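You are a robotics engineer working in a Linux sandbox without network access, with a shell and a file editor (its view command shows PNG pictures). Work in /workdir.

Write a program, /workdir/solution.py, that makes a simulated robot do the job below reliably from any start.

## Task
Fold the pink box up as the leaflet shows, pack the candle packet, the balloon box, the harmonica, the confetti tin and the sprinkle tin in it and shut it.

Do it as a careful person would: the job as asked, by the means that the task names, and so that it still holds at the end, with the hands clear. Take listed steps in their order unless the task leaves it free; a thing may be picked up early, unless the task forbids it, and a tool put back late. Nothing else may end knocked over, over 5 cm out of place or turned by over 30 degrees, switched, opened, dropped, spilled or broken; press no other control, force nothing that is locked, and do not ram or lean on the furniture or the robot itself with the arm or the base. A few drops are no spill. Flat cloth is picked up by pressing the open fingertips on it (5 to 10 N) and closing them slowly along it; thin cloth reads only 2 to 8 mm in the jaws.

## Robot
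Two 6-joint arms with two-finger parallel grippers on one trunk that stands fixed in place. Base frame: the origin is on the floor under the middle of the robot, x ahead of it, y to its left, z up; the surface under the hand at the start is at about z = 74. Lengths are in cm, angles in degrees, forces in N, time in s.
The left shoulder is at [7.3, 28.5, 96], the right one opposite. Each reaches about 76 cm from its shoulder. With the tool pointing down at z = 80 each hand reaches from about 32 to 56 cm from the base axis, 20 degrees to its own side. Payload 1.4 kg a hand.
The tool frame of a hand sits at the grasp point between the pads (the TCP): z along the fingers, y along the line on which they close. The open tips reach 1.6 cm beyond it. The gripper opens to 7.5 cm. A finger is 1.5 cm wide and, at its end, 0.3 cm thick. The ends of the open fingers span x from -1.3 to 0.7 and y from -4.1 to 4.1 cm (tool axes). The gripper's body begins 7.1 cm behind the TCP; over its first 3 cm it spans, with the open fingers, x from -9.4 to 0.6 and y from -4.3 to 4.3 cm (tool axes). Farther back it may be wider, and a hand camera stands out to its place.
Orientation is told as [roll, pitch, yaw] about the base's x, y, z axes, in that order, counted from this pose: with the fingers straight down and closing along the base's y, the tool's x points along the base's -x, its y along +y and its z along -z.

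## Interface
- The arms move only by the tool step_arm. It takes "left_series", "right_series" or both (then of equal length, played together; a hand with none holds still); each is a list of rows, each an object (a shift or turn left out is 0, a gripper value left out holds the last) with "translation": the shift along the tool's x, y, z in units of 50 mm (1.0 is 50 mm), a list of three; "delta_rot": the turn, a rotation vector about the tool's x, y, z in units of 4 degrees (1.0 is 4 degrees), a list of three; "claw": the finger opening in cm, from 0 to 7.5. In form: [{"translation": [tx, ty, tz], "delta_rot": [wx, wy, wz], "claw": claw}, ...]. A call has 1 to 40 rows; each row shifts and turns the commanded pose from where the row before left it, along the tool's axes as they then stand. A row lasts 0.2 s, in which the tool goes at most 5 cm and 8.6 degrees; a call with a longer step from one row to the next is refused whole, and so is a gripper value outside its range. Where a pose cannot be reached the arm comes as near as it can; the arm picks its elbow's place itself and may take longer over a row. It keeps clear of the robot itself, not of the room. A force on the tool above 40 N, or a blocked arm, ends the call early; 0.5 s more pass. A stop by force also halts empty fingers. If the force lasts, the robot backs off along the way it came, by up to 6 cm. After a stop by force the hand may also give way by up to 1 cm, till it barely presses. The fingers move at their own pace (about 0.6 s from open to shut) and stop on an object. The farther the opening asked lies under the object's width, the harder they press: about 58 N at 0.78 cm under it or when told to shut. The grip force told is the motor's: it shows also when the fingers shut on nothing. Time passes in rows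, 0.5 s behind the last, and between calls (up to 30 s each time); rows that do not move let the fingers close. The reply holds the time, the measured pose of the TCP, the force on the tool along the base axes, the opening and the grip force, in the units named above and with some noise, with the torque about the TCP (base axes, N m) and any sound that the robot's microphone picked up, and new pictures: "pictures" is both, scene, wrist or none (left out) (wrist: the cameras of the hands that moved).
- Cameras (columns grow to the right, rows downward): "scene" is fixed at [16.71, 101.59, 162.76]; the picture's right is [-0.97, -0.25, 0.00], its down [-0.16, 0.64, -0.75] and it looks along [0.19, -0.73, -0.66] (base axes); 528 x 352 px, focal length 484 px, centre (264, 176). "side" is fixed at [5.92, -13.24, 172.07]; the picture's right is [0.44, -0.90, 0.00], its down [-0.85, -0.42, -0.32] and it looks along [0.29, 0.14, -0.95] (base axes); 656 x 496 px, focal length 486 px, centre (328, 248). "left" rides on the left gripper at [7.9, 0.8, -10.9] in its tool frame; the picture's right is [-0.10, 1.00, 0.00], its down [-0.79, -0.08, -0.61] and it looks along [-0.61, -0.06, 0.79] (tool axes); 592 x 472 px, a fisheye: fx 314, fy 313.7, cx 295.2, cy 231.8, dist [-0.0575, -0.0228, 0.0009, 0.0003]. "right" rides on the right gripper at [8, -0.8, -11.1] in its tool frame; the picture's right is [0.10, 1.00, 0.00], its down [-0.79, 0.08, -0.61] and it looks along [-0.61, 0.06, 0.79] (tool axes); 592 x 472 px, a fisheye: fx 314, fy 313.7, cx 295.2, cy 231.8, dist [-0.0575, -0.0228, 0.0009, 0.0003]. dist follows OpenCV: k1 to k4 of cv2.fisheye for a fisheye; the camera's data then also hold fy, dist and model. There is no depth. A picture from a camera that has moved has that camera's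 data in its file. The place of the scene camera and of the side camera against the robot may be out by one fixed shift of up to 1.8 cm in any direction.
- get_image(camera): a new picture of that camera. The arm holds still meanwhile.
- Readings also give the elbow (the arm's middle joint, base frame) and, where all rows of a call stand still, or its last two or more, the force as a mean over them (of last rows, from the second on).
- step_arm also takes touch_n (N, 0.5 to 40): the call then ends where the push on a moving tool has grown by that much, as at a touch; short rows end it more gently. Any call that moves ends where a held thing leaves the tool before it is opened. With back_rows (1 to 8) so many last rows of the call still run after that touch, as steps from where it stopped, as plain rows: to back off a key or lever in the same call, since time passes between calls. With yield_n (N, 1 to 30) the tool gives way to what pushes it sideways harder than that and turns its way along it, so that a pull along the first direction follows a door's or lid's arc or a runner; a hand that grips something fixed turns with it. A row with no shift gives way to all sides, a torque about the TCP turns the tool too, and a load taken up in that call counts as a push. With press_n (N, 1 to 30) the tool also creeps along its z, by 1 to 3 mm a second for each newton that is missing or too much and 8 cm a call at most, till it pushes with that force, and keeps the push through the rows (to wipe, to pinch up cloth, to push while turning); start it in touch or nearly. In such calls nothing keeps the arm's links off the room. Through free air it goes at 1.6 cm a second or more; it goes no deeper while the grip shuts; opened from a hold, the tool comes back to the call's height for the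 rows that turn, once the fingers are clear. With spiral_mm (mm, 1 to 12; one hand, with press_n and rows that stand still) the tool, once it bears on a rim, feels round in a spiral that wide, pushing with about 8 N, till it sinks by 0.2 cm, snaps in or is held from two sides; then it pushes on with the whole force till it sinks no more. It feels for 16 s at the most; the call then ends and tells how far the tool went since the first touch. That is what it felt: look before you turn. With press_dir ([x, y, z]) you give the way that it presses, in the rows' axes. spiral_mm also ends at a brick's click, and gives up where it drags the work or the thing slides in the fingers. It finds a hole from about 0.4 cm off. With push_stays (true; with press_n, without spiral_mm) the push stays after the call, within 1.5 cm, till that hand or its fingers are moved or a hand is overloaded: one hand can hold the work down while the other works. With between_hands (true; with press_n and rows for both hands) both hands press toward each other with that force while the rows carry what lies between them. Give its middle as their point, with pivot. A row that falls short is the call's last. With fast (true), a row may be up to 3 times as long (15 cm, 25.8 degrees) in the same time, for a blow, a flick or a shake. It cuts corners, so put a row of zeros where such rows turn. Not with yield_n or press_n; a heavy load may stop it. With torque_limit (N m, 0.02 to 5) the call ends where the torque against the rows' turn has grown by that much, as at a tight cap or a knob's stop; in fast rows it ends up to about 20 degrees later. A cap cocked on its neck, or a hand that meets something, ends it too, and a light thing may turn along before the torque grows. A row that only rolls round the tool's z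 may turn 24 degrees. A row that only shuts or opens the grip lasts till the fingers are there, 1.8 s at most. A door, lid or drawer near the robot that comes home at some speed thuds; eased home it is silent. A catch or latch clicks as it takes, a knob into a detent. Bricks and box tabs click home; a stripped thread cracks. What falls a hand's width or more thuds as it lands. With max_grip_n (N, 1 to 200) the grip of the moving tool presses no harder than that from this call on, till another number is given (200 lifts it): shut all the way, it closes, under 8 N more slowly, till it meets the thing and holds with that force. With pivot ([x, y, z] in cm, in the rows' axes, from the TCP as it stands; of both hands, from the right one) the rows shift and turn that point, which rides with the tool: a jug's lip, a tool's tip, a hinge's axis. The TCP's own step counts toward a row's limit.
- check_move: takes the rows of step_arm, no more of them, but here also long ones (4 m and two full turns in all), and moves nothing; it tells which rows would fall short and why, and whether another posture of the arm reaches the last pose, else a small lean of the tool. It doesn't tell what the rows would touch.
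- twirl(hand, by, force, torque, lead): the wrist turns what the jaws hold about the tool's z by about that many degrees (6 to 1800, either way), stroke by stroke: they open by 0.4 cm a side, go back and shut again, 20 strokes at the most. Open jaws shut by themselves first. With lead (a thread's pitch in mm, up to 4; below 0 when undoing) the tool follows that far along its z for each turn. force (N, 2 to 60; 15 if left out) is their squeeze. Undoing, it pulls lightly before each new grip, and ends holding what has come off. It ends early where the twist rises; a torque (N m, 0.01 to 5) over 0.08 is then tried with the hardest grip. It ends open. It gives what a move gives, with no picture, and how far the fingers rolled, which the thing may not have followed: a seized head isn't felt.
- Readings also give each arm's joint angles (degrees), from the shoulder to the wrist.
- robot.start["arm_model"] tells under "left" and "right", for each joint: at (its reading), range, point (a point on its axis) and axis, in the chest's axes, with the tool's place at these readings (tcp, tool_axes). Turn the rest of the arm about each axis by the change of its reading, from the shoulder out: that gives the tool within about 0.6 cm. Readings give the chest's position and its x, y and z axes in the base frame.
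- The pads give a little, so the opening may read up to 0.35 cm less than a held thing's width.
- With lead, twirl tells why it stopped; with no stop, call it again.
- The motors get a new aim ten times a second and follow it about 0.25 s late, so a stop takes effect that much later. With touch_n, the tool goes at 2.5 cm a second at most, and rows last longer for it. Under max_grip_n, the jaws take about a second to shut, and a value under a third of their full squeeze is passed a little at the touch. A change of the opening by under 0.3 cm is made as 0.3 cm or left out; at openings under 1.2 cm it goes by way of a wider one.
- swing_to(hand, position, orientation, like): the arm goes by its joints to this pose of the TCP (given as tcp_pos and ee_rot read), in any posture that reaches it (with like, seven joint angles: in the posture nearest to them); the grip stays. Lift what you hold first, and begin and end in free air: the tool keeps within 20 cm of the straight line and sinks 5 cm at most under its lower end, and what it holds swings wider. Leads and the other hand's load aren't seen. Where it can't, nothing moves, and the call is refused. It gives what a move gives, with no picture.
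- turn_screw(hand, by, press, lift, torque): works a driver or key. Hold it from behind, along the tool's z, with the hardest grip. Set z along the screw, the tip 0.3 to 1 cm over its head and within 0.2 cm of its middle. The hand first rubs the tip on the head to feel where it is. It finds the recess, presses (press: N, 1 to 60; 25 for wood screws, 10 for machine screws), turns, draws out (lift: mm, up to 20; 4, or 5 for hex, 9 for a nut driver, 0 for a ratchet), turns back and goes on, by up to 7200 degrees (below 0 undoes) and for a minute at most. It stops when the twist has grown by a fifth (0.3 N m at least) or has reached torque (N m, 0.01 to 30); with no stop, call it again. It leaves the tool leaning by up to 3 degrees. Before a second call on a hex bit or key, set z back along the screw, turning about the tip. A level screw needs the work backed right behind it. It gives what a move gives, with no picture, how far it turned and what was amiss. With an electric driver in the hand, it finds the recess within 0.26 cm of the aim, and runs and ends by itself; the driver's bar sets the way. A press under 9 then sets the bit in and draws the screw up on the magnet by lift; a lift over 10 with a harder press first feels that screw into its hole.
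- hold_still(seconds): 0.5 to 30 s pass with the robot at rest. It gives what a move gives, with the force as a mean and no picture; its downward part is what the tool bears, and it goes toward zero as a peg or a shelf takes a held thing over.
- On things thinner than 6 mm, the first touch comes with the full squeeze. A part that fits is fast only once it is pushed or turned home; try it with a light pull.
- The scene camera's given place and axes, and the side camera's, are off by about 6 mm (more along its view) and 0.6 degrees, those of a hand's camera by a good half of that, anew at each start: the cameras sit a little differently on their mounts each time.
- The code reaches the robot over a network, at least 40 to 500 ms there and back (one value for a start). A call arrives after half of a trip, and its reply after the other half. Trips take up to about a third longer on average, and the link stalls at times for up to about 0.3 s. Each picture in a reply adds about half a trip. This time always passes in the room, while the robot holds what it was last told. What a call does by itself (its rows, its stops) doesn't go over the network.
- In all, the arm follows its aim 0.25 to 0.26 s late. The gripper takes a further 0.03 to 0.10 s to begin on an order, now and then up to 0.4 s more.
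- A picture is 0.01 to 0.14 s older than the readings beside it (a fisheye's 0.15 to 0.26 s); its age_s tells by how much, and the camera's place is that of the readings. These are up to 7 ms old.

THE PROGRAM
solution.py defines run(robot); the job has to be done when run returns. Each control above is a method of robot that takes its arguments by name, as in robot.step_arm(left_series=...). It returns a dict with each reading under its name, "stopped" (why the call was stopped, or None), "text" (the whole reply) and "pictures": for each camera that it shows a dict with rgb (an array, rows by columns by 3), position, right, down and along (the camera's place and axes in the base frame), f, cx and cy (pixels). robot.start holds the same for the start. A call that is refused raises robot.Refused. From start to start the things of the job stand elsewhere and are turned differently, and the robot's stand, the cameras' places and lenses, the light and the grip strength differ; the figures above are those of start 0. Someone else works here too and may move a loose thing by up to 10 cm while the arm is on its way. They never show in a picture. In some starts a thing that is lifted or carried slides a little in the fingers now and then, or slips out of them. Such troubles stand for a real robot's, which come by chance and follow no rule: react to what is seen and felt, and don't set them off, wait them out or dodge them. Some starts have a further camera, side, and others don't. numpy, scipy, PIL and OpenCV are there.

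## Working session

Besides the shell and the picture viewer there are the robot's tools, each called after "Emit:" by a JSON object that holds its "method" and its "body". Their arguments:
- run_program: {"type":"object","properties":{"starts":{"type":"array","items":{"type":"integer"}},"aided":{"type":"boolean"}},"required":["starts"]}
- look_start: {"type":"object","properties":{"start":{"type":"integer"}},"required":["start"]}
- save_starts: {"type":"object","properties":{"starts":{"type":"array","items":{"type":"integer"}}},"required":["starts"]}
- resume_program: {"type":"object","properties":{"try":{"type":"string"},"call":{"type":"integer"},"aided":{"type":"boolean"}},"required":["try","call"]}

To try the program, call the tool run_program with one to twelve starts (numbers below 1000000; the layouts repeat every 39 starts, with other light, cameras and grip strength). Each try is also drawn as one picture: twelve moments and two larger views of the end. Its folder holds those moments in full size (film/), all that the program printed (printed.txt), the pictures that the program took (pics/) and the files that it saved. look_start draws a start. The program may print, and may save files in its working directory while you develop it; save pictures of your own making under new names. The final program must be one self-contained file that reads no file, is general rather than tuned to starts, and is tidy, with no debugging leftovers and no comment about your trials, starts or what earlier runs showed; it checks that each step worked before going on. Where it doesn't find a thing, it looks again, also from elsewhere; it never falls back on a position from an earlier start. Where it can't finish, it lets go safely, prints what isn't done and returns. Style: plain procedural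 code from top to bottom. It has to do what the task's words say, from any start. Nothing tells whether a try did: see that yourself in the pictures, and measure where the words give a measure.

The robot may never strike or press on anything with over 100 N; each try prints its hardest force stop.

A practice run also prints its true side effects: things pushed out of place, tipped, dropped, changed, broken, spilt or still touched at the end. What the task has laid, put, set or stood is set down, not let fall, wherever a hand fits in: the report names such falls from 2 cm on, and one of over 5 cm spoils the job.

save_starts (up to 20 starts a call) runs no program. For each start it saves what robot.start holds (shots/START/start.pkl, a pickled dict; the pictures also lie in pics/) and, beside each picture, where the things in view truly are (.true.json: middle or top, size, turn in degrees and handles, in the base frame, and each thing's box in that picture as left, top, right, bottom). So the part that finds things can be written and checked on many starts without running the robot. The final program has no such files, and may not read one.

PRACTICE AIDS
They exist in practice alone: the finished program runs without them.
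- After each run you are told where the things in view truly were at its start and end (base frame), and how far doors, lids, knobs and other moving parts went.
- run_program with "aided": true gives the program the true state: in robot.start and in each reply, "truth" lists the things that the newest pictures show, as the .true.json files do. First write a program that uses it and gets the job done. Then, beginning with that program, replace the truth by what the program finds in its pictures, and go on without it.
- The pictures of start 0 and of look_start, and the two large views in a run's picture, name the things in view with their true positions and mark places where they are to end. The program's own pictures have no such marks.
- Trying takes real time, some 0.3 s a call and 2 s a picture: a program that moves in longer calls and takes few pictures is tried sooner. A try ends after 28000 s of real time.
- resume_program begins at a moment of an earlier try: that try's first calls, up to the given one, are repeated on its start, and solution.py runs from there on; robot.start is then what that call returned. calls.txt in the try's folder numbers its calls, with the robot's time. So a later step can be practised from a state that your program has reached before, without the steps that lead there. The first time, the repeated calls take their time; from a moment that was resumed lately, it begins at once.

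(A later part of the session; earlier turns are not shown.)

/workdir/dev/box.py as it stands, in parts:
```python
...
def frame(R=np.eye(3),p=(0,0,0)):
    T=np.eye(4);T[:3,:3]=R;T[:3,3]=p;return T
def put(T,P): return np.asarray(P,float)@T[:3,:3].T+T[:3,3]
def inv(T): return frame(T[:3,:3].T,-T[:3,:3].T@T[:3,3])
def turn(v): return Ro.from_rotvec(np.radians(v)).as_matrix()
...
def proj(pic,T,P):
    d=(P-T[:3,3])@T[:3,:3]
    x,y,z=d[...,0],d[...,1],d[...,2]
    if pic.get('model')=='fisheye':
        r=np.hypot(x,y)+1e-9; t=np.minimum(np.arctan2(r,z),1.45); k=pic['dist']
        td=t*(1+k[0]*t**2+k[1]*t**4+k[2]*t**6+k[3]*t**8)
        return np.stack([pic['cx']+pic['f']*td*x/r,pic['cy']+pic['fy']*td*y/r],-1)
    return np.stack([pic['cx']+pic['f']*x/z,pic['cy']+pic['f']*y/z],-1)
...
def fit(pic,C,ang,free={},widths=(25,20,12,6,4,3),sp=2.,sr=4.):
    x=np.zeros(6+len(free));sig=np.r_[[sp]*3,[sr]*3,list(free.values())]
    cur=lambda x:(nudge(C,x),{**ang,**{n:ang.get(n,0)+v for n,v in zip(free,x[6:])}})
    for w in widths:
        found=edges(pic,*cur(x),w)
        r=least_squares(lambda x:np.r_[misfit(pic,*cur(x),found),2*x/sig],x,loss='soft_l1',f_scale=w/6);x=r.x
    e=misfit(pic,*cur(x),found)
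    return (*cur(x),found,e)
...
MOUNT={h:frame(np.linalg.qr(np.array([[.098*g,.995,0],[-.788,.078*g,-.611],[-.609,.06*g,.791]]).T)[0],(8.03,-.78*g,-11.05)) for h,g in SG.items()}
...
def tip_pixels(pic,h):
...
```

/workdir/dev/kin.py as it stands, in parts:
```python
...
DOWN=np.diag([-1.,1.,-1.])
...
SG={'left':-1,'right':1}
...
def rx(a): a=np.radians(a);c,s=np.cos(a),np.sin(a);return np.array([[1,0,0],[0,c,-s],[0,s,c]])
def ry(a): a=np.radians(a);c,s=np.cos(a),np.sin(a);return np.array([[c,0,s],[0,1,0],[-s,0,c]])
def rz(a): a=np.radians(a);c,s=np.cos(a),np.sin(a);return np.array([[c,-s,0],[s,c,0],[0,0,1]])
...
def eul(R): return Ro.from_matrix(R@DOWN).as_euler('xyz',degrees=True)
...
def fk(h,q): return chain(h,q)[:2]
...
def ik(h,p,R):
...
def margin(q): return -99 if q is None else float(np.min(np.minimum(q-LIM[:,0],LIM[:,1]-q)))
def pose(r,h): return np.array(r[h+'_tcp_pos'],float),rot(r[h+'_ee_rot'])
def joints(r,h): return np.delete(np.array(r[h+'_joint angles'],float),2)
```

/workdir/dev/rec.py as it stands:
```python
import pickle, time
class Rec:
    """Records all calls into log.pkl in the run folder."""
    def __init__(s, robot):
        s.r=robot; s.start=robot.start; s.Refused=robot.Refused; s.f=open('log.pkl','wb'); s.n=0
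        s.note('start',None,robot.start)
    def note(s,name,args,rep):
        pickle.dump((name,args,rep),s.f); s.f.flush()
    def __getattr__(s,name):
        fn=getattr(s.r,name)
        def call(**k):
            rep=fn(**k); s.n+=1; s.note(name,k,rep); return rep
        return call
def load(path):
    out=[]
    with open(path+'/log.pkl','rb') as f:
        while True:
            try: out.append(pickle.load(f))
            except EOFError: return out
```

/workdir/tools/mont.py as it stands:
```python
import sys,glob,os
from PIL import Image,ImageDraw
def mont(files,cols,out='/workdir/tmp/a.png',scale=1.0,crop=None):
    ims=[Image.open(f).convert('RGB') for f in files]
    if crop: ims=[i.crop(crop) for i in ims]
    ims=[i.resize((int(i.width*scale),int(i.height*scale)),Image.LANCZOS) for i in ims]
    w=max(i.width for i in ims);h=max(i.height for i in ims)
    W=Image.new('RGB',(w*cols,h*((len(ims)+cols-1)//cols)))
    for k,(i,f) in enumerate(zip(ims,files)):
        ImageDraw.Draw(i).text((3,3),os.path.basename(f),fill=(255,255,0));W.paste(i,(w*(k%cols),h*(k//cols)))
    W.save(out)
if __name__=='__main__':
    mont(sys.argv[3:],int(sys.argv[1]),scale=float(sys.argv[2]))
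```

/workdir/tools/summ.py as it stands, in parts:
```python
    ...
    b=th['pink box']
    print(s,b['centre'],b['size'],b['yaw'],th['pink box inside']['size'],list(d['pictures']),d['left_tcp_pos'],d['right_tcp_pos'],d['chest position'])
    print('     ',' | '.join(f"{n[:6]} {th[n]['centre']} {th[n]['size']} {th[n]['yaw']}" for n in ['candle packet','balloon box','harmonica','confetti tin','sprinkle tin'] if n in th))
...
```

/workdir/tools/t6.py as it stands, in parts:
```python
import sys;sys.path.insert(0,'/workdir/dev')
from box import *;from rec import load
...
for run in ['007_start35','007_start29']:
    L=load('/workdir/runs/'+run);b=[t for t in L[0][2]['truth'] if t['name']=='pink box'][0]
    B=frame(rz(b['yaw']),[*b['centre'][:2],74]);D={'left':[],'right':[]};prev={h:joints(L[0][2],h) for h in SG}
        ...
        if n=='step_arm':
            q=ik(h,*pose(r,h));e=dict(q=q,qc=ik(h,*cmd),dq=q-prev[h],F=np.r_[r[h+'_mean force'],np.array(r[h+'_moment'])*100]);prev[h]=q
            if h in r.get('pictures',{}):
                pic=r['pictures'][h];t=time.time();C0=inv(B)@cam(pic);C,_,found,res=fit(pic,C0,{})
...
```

```bash
cd /workdir
cat > dev/core.py <<'E'
import numpy as np,cv2,pickle
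from box import *
HANDS=('left','right')
TABLE=74.
PLAY=np.array([.25,.75,.5,.45,.45,.45])
BACKLASH=np.array([-.15,-.05,0,0,-.05,-.05])
TIPS=np.array([[.62,-3.9,1.55],[.62,3.9,1.55]])
S={}
robot=None
def begin(r):
    global robot
    robot=r;S['now']=r.start;S['shots']=[];S['ang']={}
    for h in HANDS:
        q=read_q(h);S[h]=dict(off=np.zeros(6),mount=MOUNT[h],cmd=T_of(h,q),aim=T_of(h,q),lead=np.zeros(6),claw=7.5,way=np.zeros(6),tips=[])
def T_of(h,q): p,R=fk(h,q);return frame(R,p)
def q_of(h,T): return ik(h,T[:3,3],T[:3,:3])
def read_q(h):
    q=ik(h,*pose(S['now'],h));j=joints(S['now'],h)
    return q if q is not None and np.abs(q-j).max()<.5 else j
def true_q(h): return read_q(h)+S[h]['off']+BACKLASH*S[h]['way']
def where(h): return T_of(h,true_q(h))
def gap(A,B): return np.linalg.norm(A[:3,3]-B[:3,3]),np.degrees(Ro.from_matrix(A[:3,:3].T@B[:3,:3]).magnitude())
def blend(A,B,s,about=(0,0,1.5)):
    R=A[:3,:3]@Ro.from_rotvec(s*Ro.from_matrix(A[:3,:3].T@B[:3,:3]).as_rotvec()).as_matrix()
    return frame(R,(1-s)*put(A,about)+s*put(B,about)-R@about)
def spread(A,goals,step,spin=7.):
    out=[]
    for B in goals:
        d,a=gap(A,B);n=max(1,int(np.ceil(max(d/step,a/spin))))
        out+=[blend(A,B,(i+1)/n) for i in range(n)];A=B
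    return out
def sync(h):
    a=S[h];q=read_q(h);T=T_of(h,q)
    S['now']=robot.swing_to(hand=h,position=T[:3,3].tolist(),orientation=eul(T[:3,:3]).tolist(),like=np.insert(q,2,0).tolist())
    a['cmd']=T;a['lead']=np.zeros(6);a['aim']=T_of(h,q+a['off'])
def row(A,B):
    D=inv(A)@B
    return {'translation':(D[:3,3]/5).tolist(),'delta_rot':(np.degrees(Ro.from_matrix(D[:3,:3]).as_rotvec())/4).tolist()}
def play(paths,claws={},rest=1,**opts):
    """Plays one pose per row for each hand, leading each joint by its friction."""
    n=max(len(p) for p in paths.values())+rest;rows={}
    for h,path in paths.items():
        a=S[h];q0=q_of(h,a['aim']);rows[h]=[];cl=claws.get(h)
        for i in range(n):
            T=path[min(i,len(path)-1)] if path else a['aim'];q=q_of(h,T)
            if margin(q)<0: raise RuntimeError(f'{h} cannot reach {np.round(T[:3,3],1)} {q}')
            a['lead']=np.clip(a['lead']+6*(q-q0),-PLAY,PLAY);q0=q
            C=T_of(h,q-a['off']+a['lead']*(1-BACKLASH/PLAY));rows[h].append(row(a['cmd'],C));a['cmd']=C;a['aim']=T
            c=cl[i] if np.ndim(cl) and i<len(cl) else cl if cl is not None and not np.ndim(cl) and i==0 else None
            if c is not None: rows[h][-1]['claw']=a['claw']=float(np.clip(c,0,7.5))
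        a['way']=a['lead']/PLAY
    for i in range(0,n,40):
        k={h+'_series':r[i:i+40] for h,r in rows.items()}
        S['now']=robot.step_arm(**k,**opts)
        if S['now']['stopped']: print('STOP',S['now']['stopped']);return False
    return True
def move(h,*goals,step=3.,claw=None,rest=1,**opts):
    path=spread(S[h]['aim'],goals,step)
    if step>1 and len(path)>1: path[-1:]=[blend(path[-2],path[-1],s) for s in (.6,.9,1)]
    return play({h:path},{h:claw},rest,**opts)
def picture(c): return robot.get_image(camera=c)['pictures'][c]
def eye(h): return where(h)@S[h]['mount']
def shoot(h):
    pic=picture(h);B=S['box'];C,_,found,e=fit(pic,inv(B)@eye(h),{})
    rms=np.sqrt(np.mean(e**2)) if len(e) else 9
    if S[h]['claw']>7.4: S[h]['tips'].append(tip_pixels(pic,h))
    S[h]['lens']={k:v for k,v in pic.items() if k not in('rgb','pink')}
    if len(e)>70 and rms<1.1:
        P=np.concatenate([f[1] for f in found]);q=np.concatenate([f[2] for f in found]);n=np.concatenate([f[3] for f in found])
        S['shots'].append(dict(h=h,q=read_q(h)+BACKLASH*S[h]['way'],P=P[::2],px=q[::2],n=n[::2]))
    return len(e),rms
def calibrate():
    B0=S['box'];shots=S['shots'];N=len(shots)
    def parts(x): return {h:(x[12*i:12*i+6],MOUNT[h]@frame(turn(x[12*i+9:12*i+12]),x[12*i+6:12*i+9])) for i,h in enumerate(HANDS)},B0@frame(rz(x[26]),[x[24],x[25],0])
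    def res(x):
        arms,B=parts(x);o=[x[:24]/np.tile([2,2,2,2,2,3,.3,.3,.3,.4,.4,.4],2),x[24:27]/10]
        for s in shots:
            off,M=arms[s['h']];C=inv(B)@T_of(s['h'],s['q']+off)@M
            o.append(((proj(S[s['h']]['lens'],C,s['P'])-s['px'])*s['n']).sum(1)/6)
        for h in HANDS:
            if S[h]['tips']: o.append((proj(S[h]['lens'],arms[h][1],TIPS)-np.median(S[h]['tips'],0)).ravel()/.7)
        return np.concatenate(o)
    r=least_squares(res,np.zeros(27));arms,S['box']=parts(r.x)
    for h in HANDS:
        a=S[h];q=q_of(h,a['aim'])-a['off'];a['off'],a['mount']=arms[h];a['aim']=T_of(h,q+a['off'])
    return r
def tool(az,lean=0,tilt=0,spin=0): return rz(az)@ry(-lean)@rx(tilt)@rz(spin)@DOWN
def bearing(h,p): return np.degrees(np.arctan2(p[1]+30*SG[h],p[0]-6))
def at(R,p,point=(0,0,1.55)): return frame(R,np.asarray(p,float)-R@np.asarray(point,float))
def park(h): move(h,frame(tool(0),[30,-38*SG[h],96]),step=4)
def survey():
    for h in HANDS: sync(h)
    park('right')
    for h in HANDS:
        for (x,y,z,lean,tilt,spin) in [(2,3,14,0,0,0),(0,0,8,10,25,55),(3,8,9,30,-25,-55),(0,-5,7,0,-25,50),(2,2,8,35,20,-20),(-3,3,8,5,10,-65)]:
            p=put(S['box'],[x,y,z])
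            while margin(q_of(h,T:=frame(tool(bearing(h,p),lean,tilt,spin),p)))<8 and lean<70: lean+=5
            move(h,T,step=4,rest=2);print(h,lean,shoot(h))
        r=calibrate();park(h)
    print(np.round(r.x,2),np.round(S['box'][:3,3],2),np.degrees(np.arctan2(S['box'][1,0],S['box'][0,0])))
def save(name):
    S['now']={k:v for k,v in S['now'].items() if k!='pictures'}
    pickle.dump(S,open(name+'.ck','wb'));print('CK',name,robot.n,S['now'].get('time_s'))
def restore(r,path):
    global robot
    robot=r;S.update(pickle.load(open('/workdir/runs/'+path+'.ck','rb')))
    if 'left_tcp_pos' in r.start: S['now']=r.start
def truth(): return {t['name'].replace('pink box ',''):t for t in S['now'].get('truth',[])}
E
cat > solution.py <<'E'
import sys; sys.path.insert(0,'/workdir/dev')
from core import *; from rec import Rec
np.set_printoptions(precision=2,suppress=True,linewidth=160)
def run(robot):
    begin(Rec(robot));b=truth()['pink box'];S['box']=frame(rz(b['yaw']),[*b['centre'][:2],74])
    survey();save('cal')
    h='left';rng=np.random.default_rng(0);B=S['box']
    def rep(tag):
        W=where(h);A=S[h]['aim'];print(tag,put(W,[0,0,1.5])-put(A,[0,0,1.5]),true_q(h)-q_of(h,A),np.array(S['now'].get(h+'_mean force',S['now'][h+'_contact_force'])),S['now'][h+'_moment'])
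    move(h,at(tool(0),put(B,[0,0,5])),claw=0);rep('a')
    for i in range(10):
        move(h,at(tool(0),put(B,[0,0,5]+rng.uniform(-1,1,3)*(3 if i<5 else .4))),step=1);rep('r')
    for lean,tilt,spin in [(0,0,0),(30,0,0),(-20,0,0),(0,25,0)]:
        R=tool(0,lean,tilt,spin)
        move(h,at(R,put(B,[-3,0,3])),at(R,put(B,[-3,0,1])),step=1);print(lean,tilt)
        for z in [.6,.3,0,-.3,-.6,-1,-1.5]:
            move(h,at(R,put(B,[-3,0,z])),step=.3,rest=2);rep(z)
        move(h,at(R,put(B,[-3,0,3])),step=1)
E
```

```text
(no output)
```

Emit:
{"method": "run_program", "body": {"starts": [35], "aided": true}}

```text
start 35: the program crashed; ended at 20 s after 12 calls; force stops 0; side effects: none; picture: runs/008_start35/film.png
truly, at the start (base frame, cm): pink box middle [40.7, 4.7, 74.1], turned 14.0 degrees; candle packet middle [32.0, -19.2, 74.8], turned -130.0 degrees; pink box inside top [40.6, 4.9, 74.3], turned 14.0 degrees; balloon box middle [42.7, -21.8, 74.9], turned 4.0 degrees; harmonica middle [38.5, -31.6, 74.8], turned -1.0 degrees; confetti tin middle [59.4, -16.5, 74.8], turned 159.0 degrees; sprinkle tin middle [50.8, -19.1, 74.9], turned -72.0 degrees; pink box left side middle [29.4, 1.9, 74.1], turned to 0.0 degrees (shut 90.0, open 0.0); pink box left back ear middle [27.4, 10.2, 74.1], turned to 0.0 degrees (shut 90.0, open 0.0); pink box left front ear middle [31.6, -6.6, 74.1], turned to 0.0 degrees (shut 90.0, open 0.0); pink box back wall middle [38.6, 13.1, 74.1], turned to -0.0 degrees (shut 90.0, open 0.0); pink box front wall middle [42.8, -3.7, 74.1], turned to -0.0 degrees (shut 90.0, open 0.0); pink box left lid wing middle [26.2, 18.6, 74.1], turned to 0.0 degrees (shut 90.0, open 0.0); pink box wall top middle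 [43.3, -5.9, 74.1], turned to -0.0 degrees (shut 90.0, open 0.0); pink box inner wall middle [43.9, -8.1, 74.1], turned to 0.0 degrees (shut 90.0, open 0.0); pink box lid middle [36.6, 20.9, 74.1], turned to -0.0 degrees (shut 90.0, open 0.0)
truly, at the end (base frame, cm): pink box middle [40.7, 4.7, 74.1], turned 14.0 degrees; candle packet middle [32.0, -19.2, 74.8], turned -130.0 degrees; pink box inside top [40.6, 4.9, 74.3], turned 14.0 degrees; balloon box middle [42.7, -21.8, 74.9], turned 4.0 degrees; harmonica middle [38.5, -31.6, 74.8], turned -1.0 degrees; confetti tin middle [59.4, -16.5, 74.8], turned 159.0 degrees; sprinkle tin middle [50.8, -19.1, 74.9], turned -72.0 degrees; pink box front wall middle [42.8, -3.7, 74.1], turned to -0.0 degrees (shut 90.0, open 0.0); pink box wall top middle [43.3, -5.9, 74.1], turned to -0.0 degrees (shut 90.0, open 0.0); pink box inner wall middle [43.9, -8.1, 74.1], turned to 0.0 degrees (shut 90.0, open 0.0); pink box right front ear middle [54.1, -1.0, 74.1], turned to 0.0 degrees (shut 90.0, open 0.0); pink box left front ear middle [31.6, -6.6, 74.1], turned to 0.0 degrees (shut 90.0, open 0.0); pink box right side middle [52.0, 7.5, 74.1], turned to 0.0 degrees (shut 90.0, open 0.0); pink box left side middle [29.4, 1.9, 74.1], turned to 0.0 degrees (shut 90.0, open 0.0); pink box back wall middle [38.6, 13.1, 74.1], turned to -0.0 degrees (shut 90.0, open 0.0); pink box right back ear middle [49.8, 15.8, 74.1], turned to 0.0 degrees (shut 90.0, open 0.0)
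truly, parts that move: pink box left side turns from 90 (shut) to 0 (open) degrees: 0 at the start, 0 to 0 on the way, 0 at the end; pink box left back ear turns from 90 (shut) to 0 (open) degrees: 0 at the start, 0 to 0 on the way, 0 at the end; pink box left front ear turns from 90 (shut) to 0 (open) degrees: 0 at the start, 0 to 0 on the way, 0 at the end; pink box back wall turns from 90 (shut) to 0 (open) degrees: -0 at the start, -0 to -0 on the way, -0 at the end; pink box front wall turns from 90 (shut) to 0 (open) degrees: -0 at the start, -0 to -0 on the way, -0 at the end; pink box left lid wing turns from 90 (shut) to 0 (open) degrees: 0 at the start, 0 to 0 on the way, 0 at the end; pink box wall top turns from 90 (shut) to 0 (open) degrees: -0 at the start, -0 to -0 on the way, -0 at the end; pink box inner wall turns from 90 (shut) to 0 (open) degrees: 0 at the start, 0 to 0 on the way, 0 at the end
left 0 (178, np.float64(0.46736834742513805))
left 10 (165, np.float64(0.38171990565811637))
left 30 (167, np.float64(0.44975098102603445))
left 0 (99, np.float64(0.5442677147545221))
Traceback (most recent call last):
  File "solution.py", line 6, in run
    survey();save('cal')
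    ~~~~~~^^
  File "/workdir/dev/core.py", line 98, in survey
    move(h,T,step=4,rest=2);print(h,lean,shoot(h))
    ~~~~^^^^^^^^^^^^^^^^^^^
  File "/workdir/dev/core.py", line 60, in move
    return play({h:path},{h:claw},rest,**opts)
  File "/workdir/dev/core.py", line 54, in play
    S['now']=robot.step_arm(**k,**opts)
             ~~~~~~~~~~~~~~^^^^^^^^^^^^
  File "/workdir/dev/rec.py", line 12, in call
    rep=fn(**k); s.n+=1; s.note(name,k,rep); return rep
Refused: row 1 steps farther than a row can; nothing moved
```

```bash
cd /workdir; sed -i 's/spin=7\.)/spin=5.)/; s/step=4/step=3.4/g' dev/core.py; sed -i 's/return len(e),rms/return len(e),round(float(rms),2)/' dev/core.py
```

```text
(no output)
```

Emit:
{"method": "run_program", "body": {"starts": [35], "aided": true}}

```text
start 35: the program ran to its end; ended at 148 s after 76 calls; force stops 0; side effects: none; picture: runs/009_start35/film.png
truly, at the start (base frame, cm): pink box middle [40.7, 4.7, 74.1], turned 14.0 degrees; candle packet middle [32.0, -19.2, 74.8], turned -130.0 degrees; pink box inside top [40.6, 4.9, 74.3], turned 14.0 degrees; balloon box middle [42.7, -21.8, 74.9], turned 4.0 degrees; harmonica middle [38.5, -31.6, 74.8], turned -1.0 degrees; confetti tin middle [59.4, -16.5, 74.8], turned 159.0 degrees; sprinkle tin middle [50.8, -19.1, 74.9], turned -72.0 degrees; pink box left side middle [29.4, 1.9, 74.1], turned to 0.0 degrees (shut 90.0, open 0.0); pink box left back ear middle [27.4, 10.2, 74.1], turned to 0.0 degrees (shut 90.0, open 0.0); pink box left front ear middle [31.6, -6.6, 74.1], turned to 0.0 degrees (shut 90.0, open 0.0); pink box back wall middle [38.6, 13.1, 74.1], turned to -0.0 degrees (shut 90.0, open 0.0); pink box front wall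 middle [42.8, -3.7, 74.1], turned to -0.0 degrees (shut 90.0, open 0.0); pink box left lid wing middle [26.2, 18.6, 74.1], turned to 0.0 degrees (shut 90.0, open 0.0); pink box wall top middle [43.3, -5.9, 74.1], turned to -0.0 degrees (shut 90.0, open 0.0); pink box inner wall middle [43.9, -8.1, 74.1], turned to 0.0 degrees (shut 90.0, open 0.0); pink box lid middle [36.6, 20.9, 74.1], turned to -0.0 degrees (shut 90.0, open 0.0)
truly, at the end (base frame, cm): pink box middle [40.7, 4.7, 74.2], turned 14.0 degrees; candle packet middle [32.0, -19.2, 74.8], turned -130.0 degrees; pink box inside top [40.7, 4.9, 74.3], turned 14.0 degrees; balloon box middle [42.7, -21.8, 74.9], turned 4.0 degrees; harmonica middle [38.5, -31.6, 74.8], turned -1.0 degrees; confetti tin middle [59.4, -16.5, 74.8], turned 159.0 degrees; sprinkle tin middle [50.8, -19.1, 74.9], turned -72.0 degrees; pink box front wall middle [42.8, -3.7, 74.2], turned to 0.0 degrees (shut 90.0, open 0.0); pink box left side middle [29.4, 1.9, 74.2], turned to 0.0 degrees (shut 90.0, open 0.0); pink box back wall middle [38.6, 13.1, 74.1], turned to -0.0 degrees (shut 90.0, open 0.0); pink box wall top middle [43.4, -5.9, 74.2], turned to -0.0 degrees (shut 90.0, open 0.0); pink box left front ear middle [31.6, -6.6, 74.2], turned to 0.0 degrees (shut 90.0, open 0.0); pink box left back ear middle [27.4, 10.2, 74.2], turned to 0.0 degrees (shut 90.0, open 0.0); pink box inner wall middle [43.9, -8.1, 74.2], turned to -0.0 degrees (shut 90.0, open 0.0); pink box right side middle [52.0, 7.5, 74.2], turned to 0.0 degrees (shut 90.0, open 0.0); pink box right front ear middle [54.1, -1.0, 74.2], turned to 0.0 degrees (shut 90.0, open 0.0)
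truly, parts that move: pink box left side turns from 90 (shut) to 0 (open) degrees: 0 at the start, 0 to 0 on the way, 0 at the end; pink box left back ear turns from 90 (shut) to 0 (open) degrees: 0 at the start, 0 to 0 on the way, 0 at the end; pink box left front ear turns from 90 (shut) to 0 (open) degrees: 0 at the start, 0 to 0 on the way, 0 at the end; pink box back wall turns from 90 (shut) to 0 (open) degrees: -0 at the start, -0 to -0 on the way, -0 at the end; pink box front wall turns from 90 (shut) to 0 (open) degrees: -0 at the start, -0 to -0 on the way, 0 at the end; pink box left lid wing turns from 90 (shut) to 0 (open) degrees: 0 at the start, 0 to 0 on the way, 0 at the end; pink box wall top turns from 90 (shut) to 0 (open) degrees: -0 at the start, -0 to -0 on the way, -0 at the end; pink box inner wall turns from 90 (shut) to 0 (open) degrees: 0 at the start, 0 to 0 on the way, -0 at the end
-0.1  -0.14  0.64] [ 0.06 -0.83 -0.03  0.74 -0.42 -0.07] [0.06 0.96 5.53] [-0.02, 0.02, -0.04]
-0.6 [-0.1  -0.14  0.92] [ 0.06 -1.17 -0.11  1.16 -0.42 -0.07] [-0.97  1.95  6.2 ] [0.0, 0.0, 0.01]
-1 [-0.11 -0.16  1.29] [ 0.09 -1.62 -0.22  1.71 -0.42 -0.04] [-0.15  1.25  8.32] [0.01, 0.0, -0.03]
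-1.5 [-0.11 -0.16  1.77] [ 0.09 -2.22 -0.32  2.41 -0.42 -0.04] [-0.02  1.22 10.75] [0.07, 0.03, -0.03]
30 0
0.6 [0.11 0.05 0.07] [-0.07 -0.01 -0.18  0.22  0.24  0.13] [0.04 0.25 2.56] [-0.01, 0.04, 0.0]
0.3 [0.12 0.05 0.36] [-0.06 -0.53 -0.09  0.5   0.24  0.08] [-0.93  0.48  4.82] [0.03, 0.08, -0.02]
0 [0.1  0.03 0.63] [ 0.03 -0.97 -0.15  0.99  0.38  0.07] [-1.68  1.21  6.27] [0.06, 0.02, -0.04]
-0.3 [0.1  0.05 0.9 ] [ 0.01 -1.44 -0.17  1.47  0.37  0.05] [-2.25  1.21  8.24] [0.01, 0.08, 0.0]
-0.6 [0.1  0.05 1.17] [ 0.15 -1.84 -0.27  2.03  0.71  0.18] [-3.17  1.73 10.38] [0.03, 0.04, 0.01]
-1 [0.12 0.06 1.55] [ 0.17 -2.46 -0.34  2.7   0.82  0.1 ] [-3.89  2.12 12.6 ] [0.04, 0.08, 0.03]
-1.5 [0.18 0.12 2.02] [ 0.28 -3.23 -0.32  3.38  1.32  0.06] [-5.79  2.53 16.02] [0.05, 0.1, 0.01]
-20 0
0.6 [0.05 0.11 0.12] [-0.18 -0.07 -0.09  0.27 -0.03 -0.03] [ 0.44 -0.23  2.31] [0.01, 0.01, 0.0]
0.3 [0.04 0.11 0.4 ] [-0.19 -0.23 -0.37  0.8  -0.08 -0.07] [-1.88  1.1   2.46] [0.01, -0.04, 0.0]
0 [0.03 0.1  0.68] [-0.18 -0.55 -0.38  1.13 -0.08 -0.05] [-1.41  1.4   3.92] [0.03, -0.03, -0.04]
-0.3 [0.02 0.07 0.95] [-0.14 -0.83 -0.45  1.47 -0.1  -0.02] [-1.16  1.6   4.35] [0.04, -0.02, 0.03]
-0.6 [0.04 0.07 1.24] [-0.23 -1.14 -0.46  1.77 -0.29 -0.1 ] [-0.28  0.59  4.77] [0.04, -0.01, 0.02]
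-1 [0.03 0.03 1.61] [-0.22 -1.65 -0.3   2.07 -0.38 -0.08] [-0.73  1.05  6.15] [0.03, -0.02, 0.03]
-1.5 [ 0.07 -0.03  2.06] [-0.33 -1.38 -1.69  3.51 -0.79 -0.25] [0.46 0.85 6.88] [0.03, -0.08, -0.02]
0 25
0.6 [-0.01 -0.02  0.09] [ 0.04  0.21 -0.57  0.51  0.02  0.05] [-0.57  0.83  0.64] [0.01, 0.05, 0.01]
0.3 [ 0.   -0.04  0.26] [ 0.07  0.27 -1.05  1.02  0.08  0.11] [-0.66  0.6   1.42] [-0.01, 0.05, -0.01]
0 [-0.01 -0.05  0.55] [ 0.1  -0.05 -1.08  1.35  0.1   0.04] [-0.13 -0.11  2.74] [0.01, 0.02, -0.02]
-0.3 [ 0.   -0.05  0.82] [ 0.09 -0.31 -1.19  1.72  0.1   0.03] [ 1.12 -1.43  4.28] [-0.01, 0.03, -0.02]
-0.6 [-0.01 -0.05  1.1 ] [ 0.13 -0.78 -0.91  1.86  0.16  0.09] [ 1.5  -1.8   5.25] [0.03, 0.04, -0.01]
-1 [-0.   -0.06  1.46] [ 0.13 -1.12 -1.07  2.35  0.16  0.09] [-0.03 -0.31  6.16] [0.03, 0.0, 0.03]
-1.5 [ 0.03 -0.06  1.89] [ 0.11 -1.78 -0.79  2.59  0.17  0.07] [-0.03 -1.13  8.  ] [0.0, 0.01, 0.04]
```

```bash
cd /workdir; head -38 runs/009_start35/printed.txt
```

```text
left 0 (176, 0.48)
left 10 (164, 0.37)
left 30 (165, 0.45)
left 0 (100, 0.52)
left 35 (116, 0.47)
left 5 (133, 0.59)
right 15 (179, 0.69)
right 10 (167, 0.52)
right 30 (151, 0.46)
right 0 (156, 0.54)
right 35 (161, 0.62)
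right 5 (188, 0.75)
[ 0.81 -0.14  0.5  -0.18 -0.15 -3.82 -0.22  0.11 -0.08 -0.31 -0.16  0.1  -0.46  0.74 -0.39  2.13  1.23  1.99 -0.36 -0.23 -0.71 -0.11 -0.   -0.08 -0.48 -0.39
 -0.73] [40.2   4.27 74.  ] 13.424394398153664
CK cal 29 74.3
a [-0.2  -0.12 -0.04] [ 0.02  0.09  0.03  0.09 -0.67 -0.3 ] [-2.2  1.7 -0.5] [-0.01, 0.0, -0.01]
r [-0.23 -0.19 -0.03] [ 0.12  0.16 -0.13  0.24 -0.59  0.1 ] [-2.1  1.6  0. ] [-0.03, 0.01, -0.01]
r [-0.16 -0.12 -0.21] [ 0.    0.42 -0.1   0.04 -0.59 -0.02] [1.3 0.3 0.1] [-0.04, -0.01, -0.01]
r [-0.09 -0.12 -0.13] [-0.02  0.31 -0.17  0.06 -0.53  0.05] [-1.7  0.8  0.1] [-0.04, 0.02, 0.03]
r [-0.15  0.   -0.07] [-0.09 -0.18  0.58 -0.34 -0.42  0.09] [-1.8  0.5 -0.1] [-0.01, 0.01, 0.03]
r [-0.19 -0.1  -0.09] [ 0.03 -0.39  0.99 -0.63 -0.49  0.11] [-3.3  3.6 -0.6] [-0.05, -0.03, -0.03]
r [-0.26 -0.07 -0.31] [ 0.12  0.35  0.22 -0.15 -0.37 -0.11] [ 1.8 -2.3 -0.6] [0.02, -0.01, 0.0]
r [ 0.13 -0.2   0.1 ] [-0.03 -0.07 -0.15 -0.25 -0.4  -0.16] [-0.7  0.8  0.6] [0.03, 0.02, 0.01]
r [-0.13 -0.07 -0.47] [-0.    0.96 -0.51  0.18 -0.42 -0.04] [ 1.8 -0.5 -0.5] [-0.01, -0.03, -0.01]
r [-0.12 -0.09 -0.09] [ 0.    0.11  0.08 -0.08 -0.47 -0.12] [-1.8  0.8  0.7] [0.02, 0.02, 0.01]
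r [-0.08 -0.07 -0.1 ] [-0.03  0.2  -0.07  0.04 -0.39  0.04] [-0.9 -0.3  1. ] [0.02, 0.0, 0.02]
0 0
0.6 [-0.11 -0.12 -0.16] [ 0.04  0.07  0.32 -0.51 -0.42 -0.08] [ 0.5  -0.08  0.46] [0.01, -0.03, 0.0]
0.3 [-0.1  -0.13  0.07] [ 0.05 -0.17  0.18 -0.13 -0.42 -0.08] [0.4  0.84 3.85] [0.01, 0.02, -0.04]
0 [-0.1  -0.13  0.36] [ 0.05 -0.51  0.08  0.31 -0.42 -0.08] [0.19 0.67 5.2 ] [0.02, -0.01, -0.01]
-0.3 [-0.1  -0.14  0.64] [ 0.06 -0.83 -0.03  0.74 -0.42 -0.07] [0.06 0.96 5.53] [-0.02, 0.02, -0.04]
-0.6 [-0.1  -0.14  0.92] [ 0.06 -1.17 -0.11  1.16 -0.42 -0.07] [-0.97  1.95  6.2 ] [0.0, 0.0, 0.01]
-1 [-0.11 -0.16  1.29] [ 0.09 -1.62 -0.22  1.71 -0.42 -0.04] [-0.15  1.25  8.32] [0.01, 0.0, -0.03]
-1.5 [-0.11 -0.16  1.77] [ 0.09 -2.22 -0.32  2.41 -0.42 -0.04] [-0.02  1.22 10.75] [0.07, 0.03, -0.03]
30 0
0.6 [0.11 0.05 0.07] [-0.07 -0.01 -0.18  0.22  0.24  0.13] [0.04 0.25 2.56] [-0.01, 0.04, 0.0]
0.3 [0.12 0.05 0.36] [-0.06 -0.53 -0.09  0.5   0.24  0.08] [-0.93  0.48  4.82] [0.03, 0.08, -0.02]
0 [0.1  0.03 0.63] [ 0.03 -0.97 -0.15  0.99  0.38  0.07] [-1.68  1.21  6.27] [0.06, 0.02, -0.04]
```

```bash
cd /workdir
cat >> dev/core.py <<'E'
def angs():
    short=lambda n:''.join(w[0] for w in n.split()) if ' ' in n else n
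    return ' '.join(f"{short(n)}={t['now']:.0f}" for n,t in sorted(truth().items()) if 'now' in t and abs(t['now'])>.5)
def bpose():
    b=truth().get('pink box');return (b['centre'],b['yaw'],b['tilt']) if b else None
def rep(tag,h,pt=(0,0,1.6)):
    I=inv(S['box']);n=S['now']
    print(tag,'aim',put(I@S[h]['aim'],pt),'is',put(I@where(h),pt),'F',I[:3,:3]@n.get(h+'_mean force',n[h+'_contact_force']),n[h+'_grip_width'],angs(),bpose())
def bx(R,p,pt=(0,0,1.6)): return S['box']@at(R,p,pt)
def byaw(): return np.degrees(np.arctan2(S['box'][1,0],S['box'][0,0]))
E
cat > solution.py <<'E'
import sys; sys.path.insert(0,'/workdir/dev')
from core import *; from rec import Rec
np.set_printoptions(precision=2,suppress=True,linewidth=160)
def run(robot):
    restore(Rec(robot),'009_start35/cal')
    R=tool(45,25)
    move('right',bx(R,[5,-2,8]),bx(R,[5,-2,2]),claw=0);move('right',bx(R,[5,-2,-1.2]),step=.7);rep('hold','right')
    h='left';R=tool(-90,0,10);pt=(-.2,-3.75,1.6)
    print(R)
    move(h,bx(R,[-14.5,0,8],pt),bx(R,[-14.5,0,1.5],pt));move(h,bx(R,[-14.5,0,-.3],pt),step=.5,pictures='both');rep('down',h,pt)
    for x in (-13.8,-13.3,-12.8): move(h,bx(R,[x,0,-.2],pt),step=.3);rep(x,h,pt)
    for a,r in [(8,3.1),(16,3.1),(25,3.1),(40,3.1),(55,3),(70,3),(90,3)]:
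        move(h,bx(R,[-9.65-r*np.cos(np.radians(a)),0,r*np.sin(np.radians(a))],pt),step=.3,pictures='both' if a in(25,90) else 'none');rep(a,h,pt)
    move(h,bx(R,[-14,0,3],pt),step=.5);rep('back',h,pt)
    S['now']=robot.hold_still(seconds=5);rep('wait',h,pt)
    for x in (-8.5,-7.5):
        move(h,bx(R,[x,0,2.2],pt),step=.5);rep(x,h,pt)
        move(h,bx(R,[-13,0,2.2],pt),step=.5);rep('back',h,pt)
E
```

```text
(no output)
```

Emit:
{"method": "resume_program", "body": {"try": "009_start35", "call": 29, "aided": true}}

```text
start 35: the program ran to its end; ended at 119 s after 20 calls; force stops 0; side effects: bd box is still touched; picture: runs/010_start35/film.png
truly, at the start (base frame, cm): pink box middle [40.7, 4.7, 74.1], turned 14.0 degrees; candle packet middle [32.0, -19.2, 74.8], turned -130.0 degrees; pink box inside top [40.6, 4.9, 74.3], turned 14.0 degrees; balloon box middle [42.7, -21.8, 74.9], turned 4.0 degrees; harmonica middle [38.5, -31.6, 74.8], turned -1.0 degrees; confetti tin middle [59.4, -16.5, 74.8], turned 159.0 degrees; sprinkle tin middle [50.8, -19.1, 74.9], turned -72.0 degrees; pink box left side middle [29.4, 1.9, 74.1], turned to 0.0 degrees (shut 90.0, open 0.0); pink box left back ear middle [27.4, 10.2, 74.1], turned to 0.0 degrees (shut 90.0, open 0.0); pink box left front ear middle [31.6, -6.6, 74.1], turned to 0.0 degrees (shut 90.0, open 0.0); pink box back wall middle [38.6, 13.1, 74.1], turned to -0.0 degrees (shut 90.0, open 0.0); pink box front wall middle [42.8, -3.7, 74.1], turned to -0.0 degrees (shut 90.0, open 0.0); pink box left lid wing middle [26.2, 18.6, 74.1], turned to 0.0 degrees (shut 90.0, open 0.0); pink box wall top middle [43.3, -5.9, 74.1], turned to -0.0 degrees (shut 90.0,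 open 0.0); pink box inner wall middle [43.9, -8.1, 74.1], turned to 0.0 degrees (shut 90.0, open 0.0); pink box lid middle [36.6, 20.9, 74.1], turned to -0.0 degrees (shut 90.0, open 0.0)
truly, at the end (base frame, cm): pink box middle [40.8, 4.9, 74.1], turned 14.0 degrees; candle packet middle [32.0, -19.2, 74.8], turned -130.0 degrees; pink box inside top [40.8, 5.0, 74.3], turned 14.0 degrees; balloon box middle [42.7, -21.8, 74.9], turned 4.0 degrees; harmonica middle [38.5, -31.6, 74.8], turned -1.0 degrees; confetti tin middle [59.4, -16.5, 74.8], turned 159.0 degrees; sprinkle tin middle [50.8, -19.1, 74.9], turned -72.0 degrees; pink box front wall middle [43.0, -3.5, 74.2], turned to 0.0 degrees (shut 90.0, open 0.0); pink box right side middle [52.1, 7.7, 74.2], turned to 0.0 degrees (shut 90.0, open 0.0); pink box wall top middle [43.5, -5.7, 74.2], turned to -0.0 degrees (shut 90.0, open 0.0); pink box right front ear middle [54.2, -0.8, 74.2], turned to 0.0 degrees (shut 90.0, open 0.0); pink box inner wall middle [44.1, -7.9, 74.2], turned to -0.0 degrees (shut 90.0, open 0.0); pink box back wall middle [38.7, 13.2, 74.1], turned to 0.0 degrees (shut 90.0, open 0.0); pink box right back ear middle [50.0, 16.0, 74.2], turned to 0.0 degrees (shut 90.0, open 0.0); pink box left side middle [29.6, 2.0, 74.2], turned to 0.0 degrees (shut 90.0, open 0.0); pink box left front ear middle [31.7, -6.5, 74.2], turned to 0.0 degrees (shut 90.0, open 0.0)
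truly, parts that move: pink box left side turns from 90 (shut) to 0 (open) degrees: 0 at the start, 0 to 0 on the way, 0 at the end; pink box left back ear turns from 90 (shut) to 0 (open) degrees: 0 at the start, 0 to 0 on the way, 0 at the end; pink box left front ear turns from 90 (shut) to 0 (open) degrees: 0 at the start, 0 to 0 on the way, 0 at the end; pink box back wall turns from 90 (shut) to 0 (open) degrees: -0 at the start, -0 to -0 on the way, 0 at the end; pink box front wall turns from 90 (shut) to 0 (open) degrees: -0 at the start, -0 to -0 on the way, 0 at the end; pink box left lid wing turns from 90 (shut) to 0 (open) degrees: 0 at the start, 0 to 0 on the way, 0 at the end; pink box wall top turns from 90 (shut) to 0 (open) degrees: -0 at the start, -0 to -0 on the way, -0 at the end; pink box inner wall turns from 90 (shut) to 0 (open) degrees: 0 at the start, 0 to 0 on the way, -0 at the end
hold aim [ 5.  -2.  -1.2] is [ 5.12 -1.86  0.37] F [-2.67 -1.73  6.1 ] 0.0  ([40.8, 4.8, 74.1], 14.0, 0)
[[-0.    0.98  0.17]
 [ 1.    0.    0.  ]
 [ 0.    0.17 -0.98]]
down aim [-14.5   0.   -0.3] is [-11.76   8.64  11.46] F [-0.3   0.48  0.5 ] 7.49  ([40.8, 4.8, 74.1], 14.0, 0)
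-13.8 aim [-13.8  -0.   -0.2] is [-10.63   8.7   11.74] F [ 0.07  0.7  -0.5 ] 7.49  ([40.8, 4.8, 74.1], 14.0, 0)
-13.3 aim [-13.3   0.   -0.2] is [-10.29   8.87  11.69] F [-0.87  1.54 -0.4 ] 7.49  ([40.8, 4.8, 74.1], 14.0, 0)
-12.8 aim [-12.8  -0.   -0.2] is [-9.81  9.01 11.71] F [-1.07  0.26 -0.3 ] 7.49  ([40.8, 4.8, 74.1], 14.0, 0)
8 aim [-12.72   0.     0.43] is [-9.39  8.75 12.53] F [-0.1   0.02 -0.4 ] 7.49  ([40.8, 4.8, 74.1], 14.0, 0)
16 aim [-12.63  -0.     0.85] is [-9.34  8.82 12.91] F [ 0.2  -0.46 -0.5 ] 7.49  ([40.8, 4.8, 74.1], 14.0, 0)
25 aim [-12.46  -0.     1.31] is [-9.14  8.88 13.3 ] F [ 0.31  0.44 -1.3 ] 7.49  ([40.8, 4.8, 74.1], 14.0, 0)
40 aim [-12.02  -0.     1.99] is [-8.73  9.05 14.05] F [-0.24 -0.15 -1.  ] 7.49  ([40.8, 4.8, 74.1], 14.0, 0)
55 aim [-11.37   0.     2.46] is [-7.99  9.3  14.62] F [-0.49  0.53  0.1 ] 7.49  ([40.8, 4.8, 74.1], 14.0, 0)
70 aim [-10.68  -0.     2.82] is [-7.5   9.76 14.74] F [ 0.06 -0.63  0.  ] 7.49  ([40.8, 4.8, 74.1], 14.0, 0)
90 aim [-9.65 -0.    3.  ] is [-6.83 10.32 14.63] F [-0.89  1.45 -0.6 ] 7.49  ([40.8, 4.8, 74.1], 14.0, 0)
back aim [-14.  -0.   3.] is [-10.35   8.07  15.2 ] F [ 1.37 -1.56 -0.6 ] 7.49  ([40.8, 4.8, 74.1], 14.0, 0)
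wait aim [-14.  -0.   3.] is [-10.38   8.09  15.19] F [ 0.95 -1.04  0.21] 7.49  ([40.8, 4.8, 74.1], 14.0, 0)
-8.5 aim [-8.5 -0.   2.2] is [-5.98 10.93 13.87] F [-1.08  1.08 -0.1 ] 7.49  ([40.8, 4.8, 74.1], 14.0, 0)
back aim [-13.   -0.    2.2] is [-9.45  8.44 14.38] F [ 0.48 -1.45  0.7 ] 7.49  ([40.8, 4.8, 74.1], 14.0, 0)
-7.5 aim [-7.5 -0.   2.2] is [-5.04 11.2  13.82] F [-0.91  0.94  0.  ] 7.49  ([40.8, 4.8, 74.1], 14.0, 0)
back aim [-13.   -0.    2.2] is [-9.43  8.35 14.48] F [ 1.15 -1.2   0.1 ] 7.49  ([40.8, 4.9, 74.1], 14.0, 0)
```

```bash
cd /workdir; python3 - <<'E'
import sys;sys.path.insert(0,'dev')
from rec import load
L=load('runs/010_start35')
for n,a,r in L[1:5]:
    print(n,[(k,len(v)) for k,v in a.items() if 'series' in k],{k:v for k,v in r.items() if not k.startswith(('left_','right_','chest','truth','pictures','text'))})
print(L[3][2]['text'][-600:])
E
ls runs/010_start35/pics/*.png; python3 tools/mont.py 2 1 $(ls runs/010_start35/pics/*scene.png | sed -n 2p) runs/010_start35/film/11*
```

```text
step_arm [('right_series', 21)] {'stopped': None, 'time_s': 79.1, "right joints allow a turn about the tool's z of": [140.0, -100.0]}
step_arm [('right_series', 6)] {'stopped': None, 'time_s': 80.9, "right joints allow a turn about the tool's z of": [140.0, -100.0]}
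step_arm [('left_series', 22)] {'stopped': None, 'time_s': 84.0, 'left hand out of reach, approached as far as the arm can': 'row 12 (row 12: the arm would meet the other arm; short by 1.5 cm and 3.0 degrees)', "left joints allow a turn about the tool's z of": [110.0, -130.0]}
step_arm [('left_series', 5)] {'stopped': None, 'time_s': 84.8, 'left hand out of reach, approached as far as the arm can': 'row 1 (row 1: the arm would meet the other arm; short by 0.5 cm and 0.0 degrees)', "left joints allow a turn about the tool's z of": [110.0, -130.0]}
 out of reach, approached as far as the arm can: row 12 (row 12: the arm would meet the other arm; short by 1.5 cm and 3.0 degrees)
right_tcp_pos: [45.49, 4.24, 76.49]
right_ee_rot: [-0.8, -28.1, 62.1]
right_contact_force: [-2.6, -2.1, 7.5]
right_moment: [-0.05, 0.07, -0.03]
right_grip_width: 0.0
right_grasp_force: 36.0
right_joint angles: [39.5, 52.9, 0.0, 79.4, 21.2, 80.3, -20.2]
right_elbow: [23.79, -15.29, 111.9]
left joints allow a turn about the tool's z of: [110.0, -130.0]
chest position: [-0.02, -0.01, 95.99]
chest axes: [[1.0, 0.0, 0.0001], [0.0, 1.0, 0.0001], [-0.0001, -0.0001, 1.0]]
runs/010_start35/pics/045_left.png
runs/010_start35/pics/045_scene.png
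runs/010_start35/pics/052_left.png
runs/010_start35/pics/052_scene.png
runs/010_start35/pics/056_left.png
runs/010_start35/pics/056_scene.png
```

View /workdir/tmp/a.png

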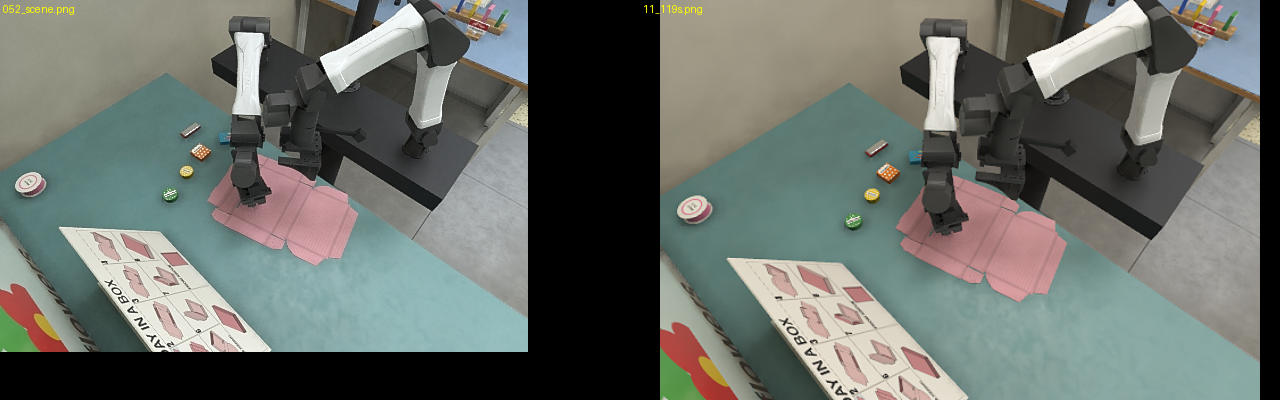

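```bash
cd /workdir
cat > solution.py <<'E'
import sys; sys.path.insert(0,'/workdir/dev')
from core import *; from rec import Rec
import core,re,time
np.set_printoptions(precision=2,suppress=True,linewidth=160)
def run(robot):
    begin(robot)
    for h in HANDS: sync(h)
    for h in HANDS: move(h,frame(tool(0),[32,-33*SG[h],90]))
    for h in HANDS: sync(h)
    rng=np.random.default_rng(2);out=[];t0=time.time()
    while time.time()-t0<500:
        c=np.array([rng.uniform(30,50),rng.uniform(-8,8),77]);goal={};st={}
        for h in HANDS:
            p=c+rng.uniform(-1,1,3)*[7,3,2];R=tool(bearing(h,p),rng.uniform(-10,50),rng.uniform(-40,40),rng.uniform(-110,110))
            goal[h]=frame(R,p)
        d=np.array([rng.uniform(-.5,.5),1,0]);d/=np.linalg.norm(d)
        path={h:[frame(goal[h][:3,:3],goal[h][:3,3]-SG[h]*d*s) for s in np.arange(17,-2.1,-.5)] for h in HANDS}
        if min(margin(q_of(h,T)) for h in HANDS for T in path[h]+spread(S[h]['cmd'],[path[h][0]],4,10))<5: continue
        rows={h+'_series':[row(a,b) for a,b in zip([S[h]['cmd']]+path[h],path[h])] for h in HANDS}
        claw=rng.choice([0,7.5],2)
        for k,cl in zip(rows,claw): rows[k][0]['claw']=float(cl)
        try: r=robot.check_move(**rows)
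        except robot.Refused as e: print(e);continue
        out.append((path,claw,r['text']))
        if len(out)<4: print(r['text'][:700])
    pickle.dump(out,open('coll.pkl','wb'));print(len(out))
E
```

```text
(no output)
```

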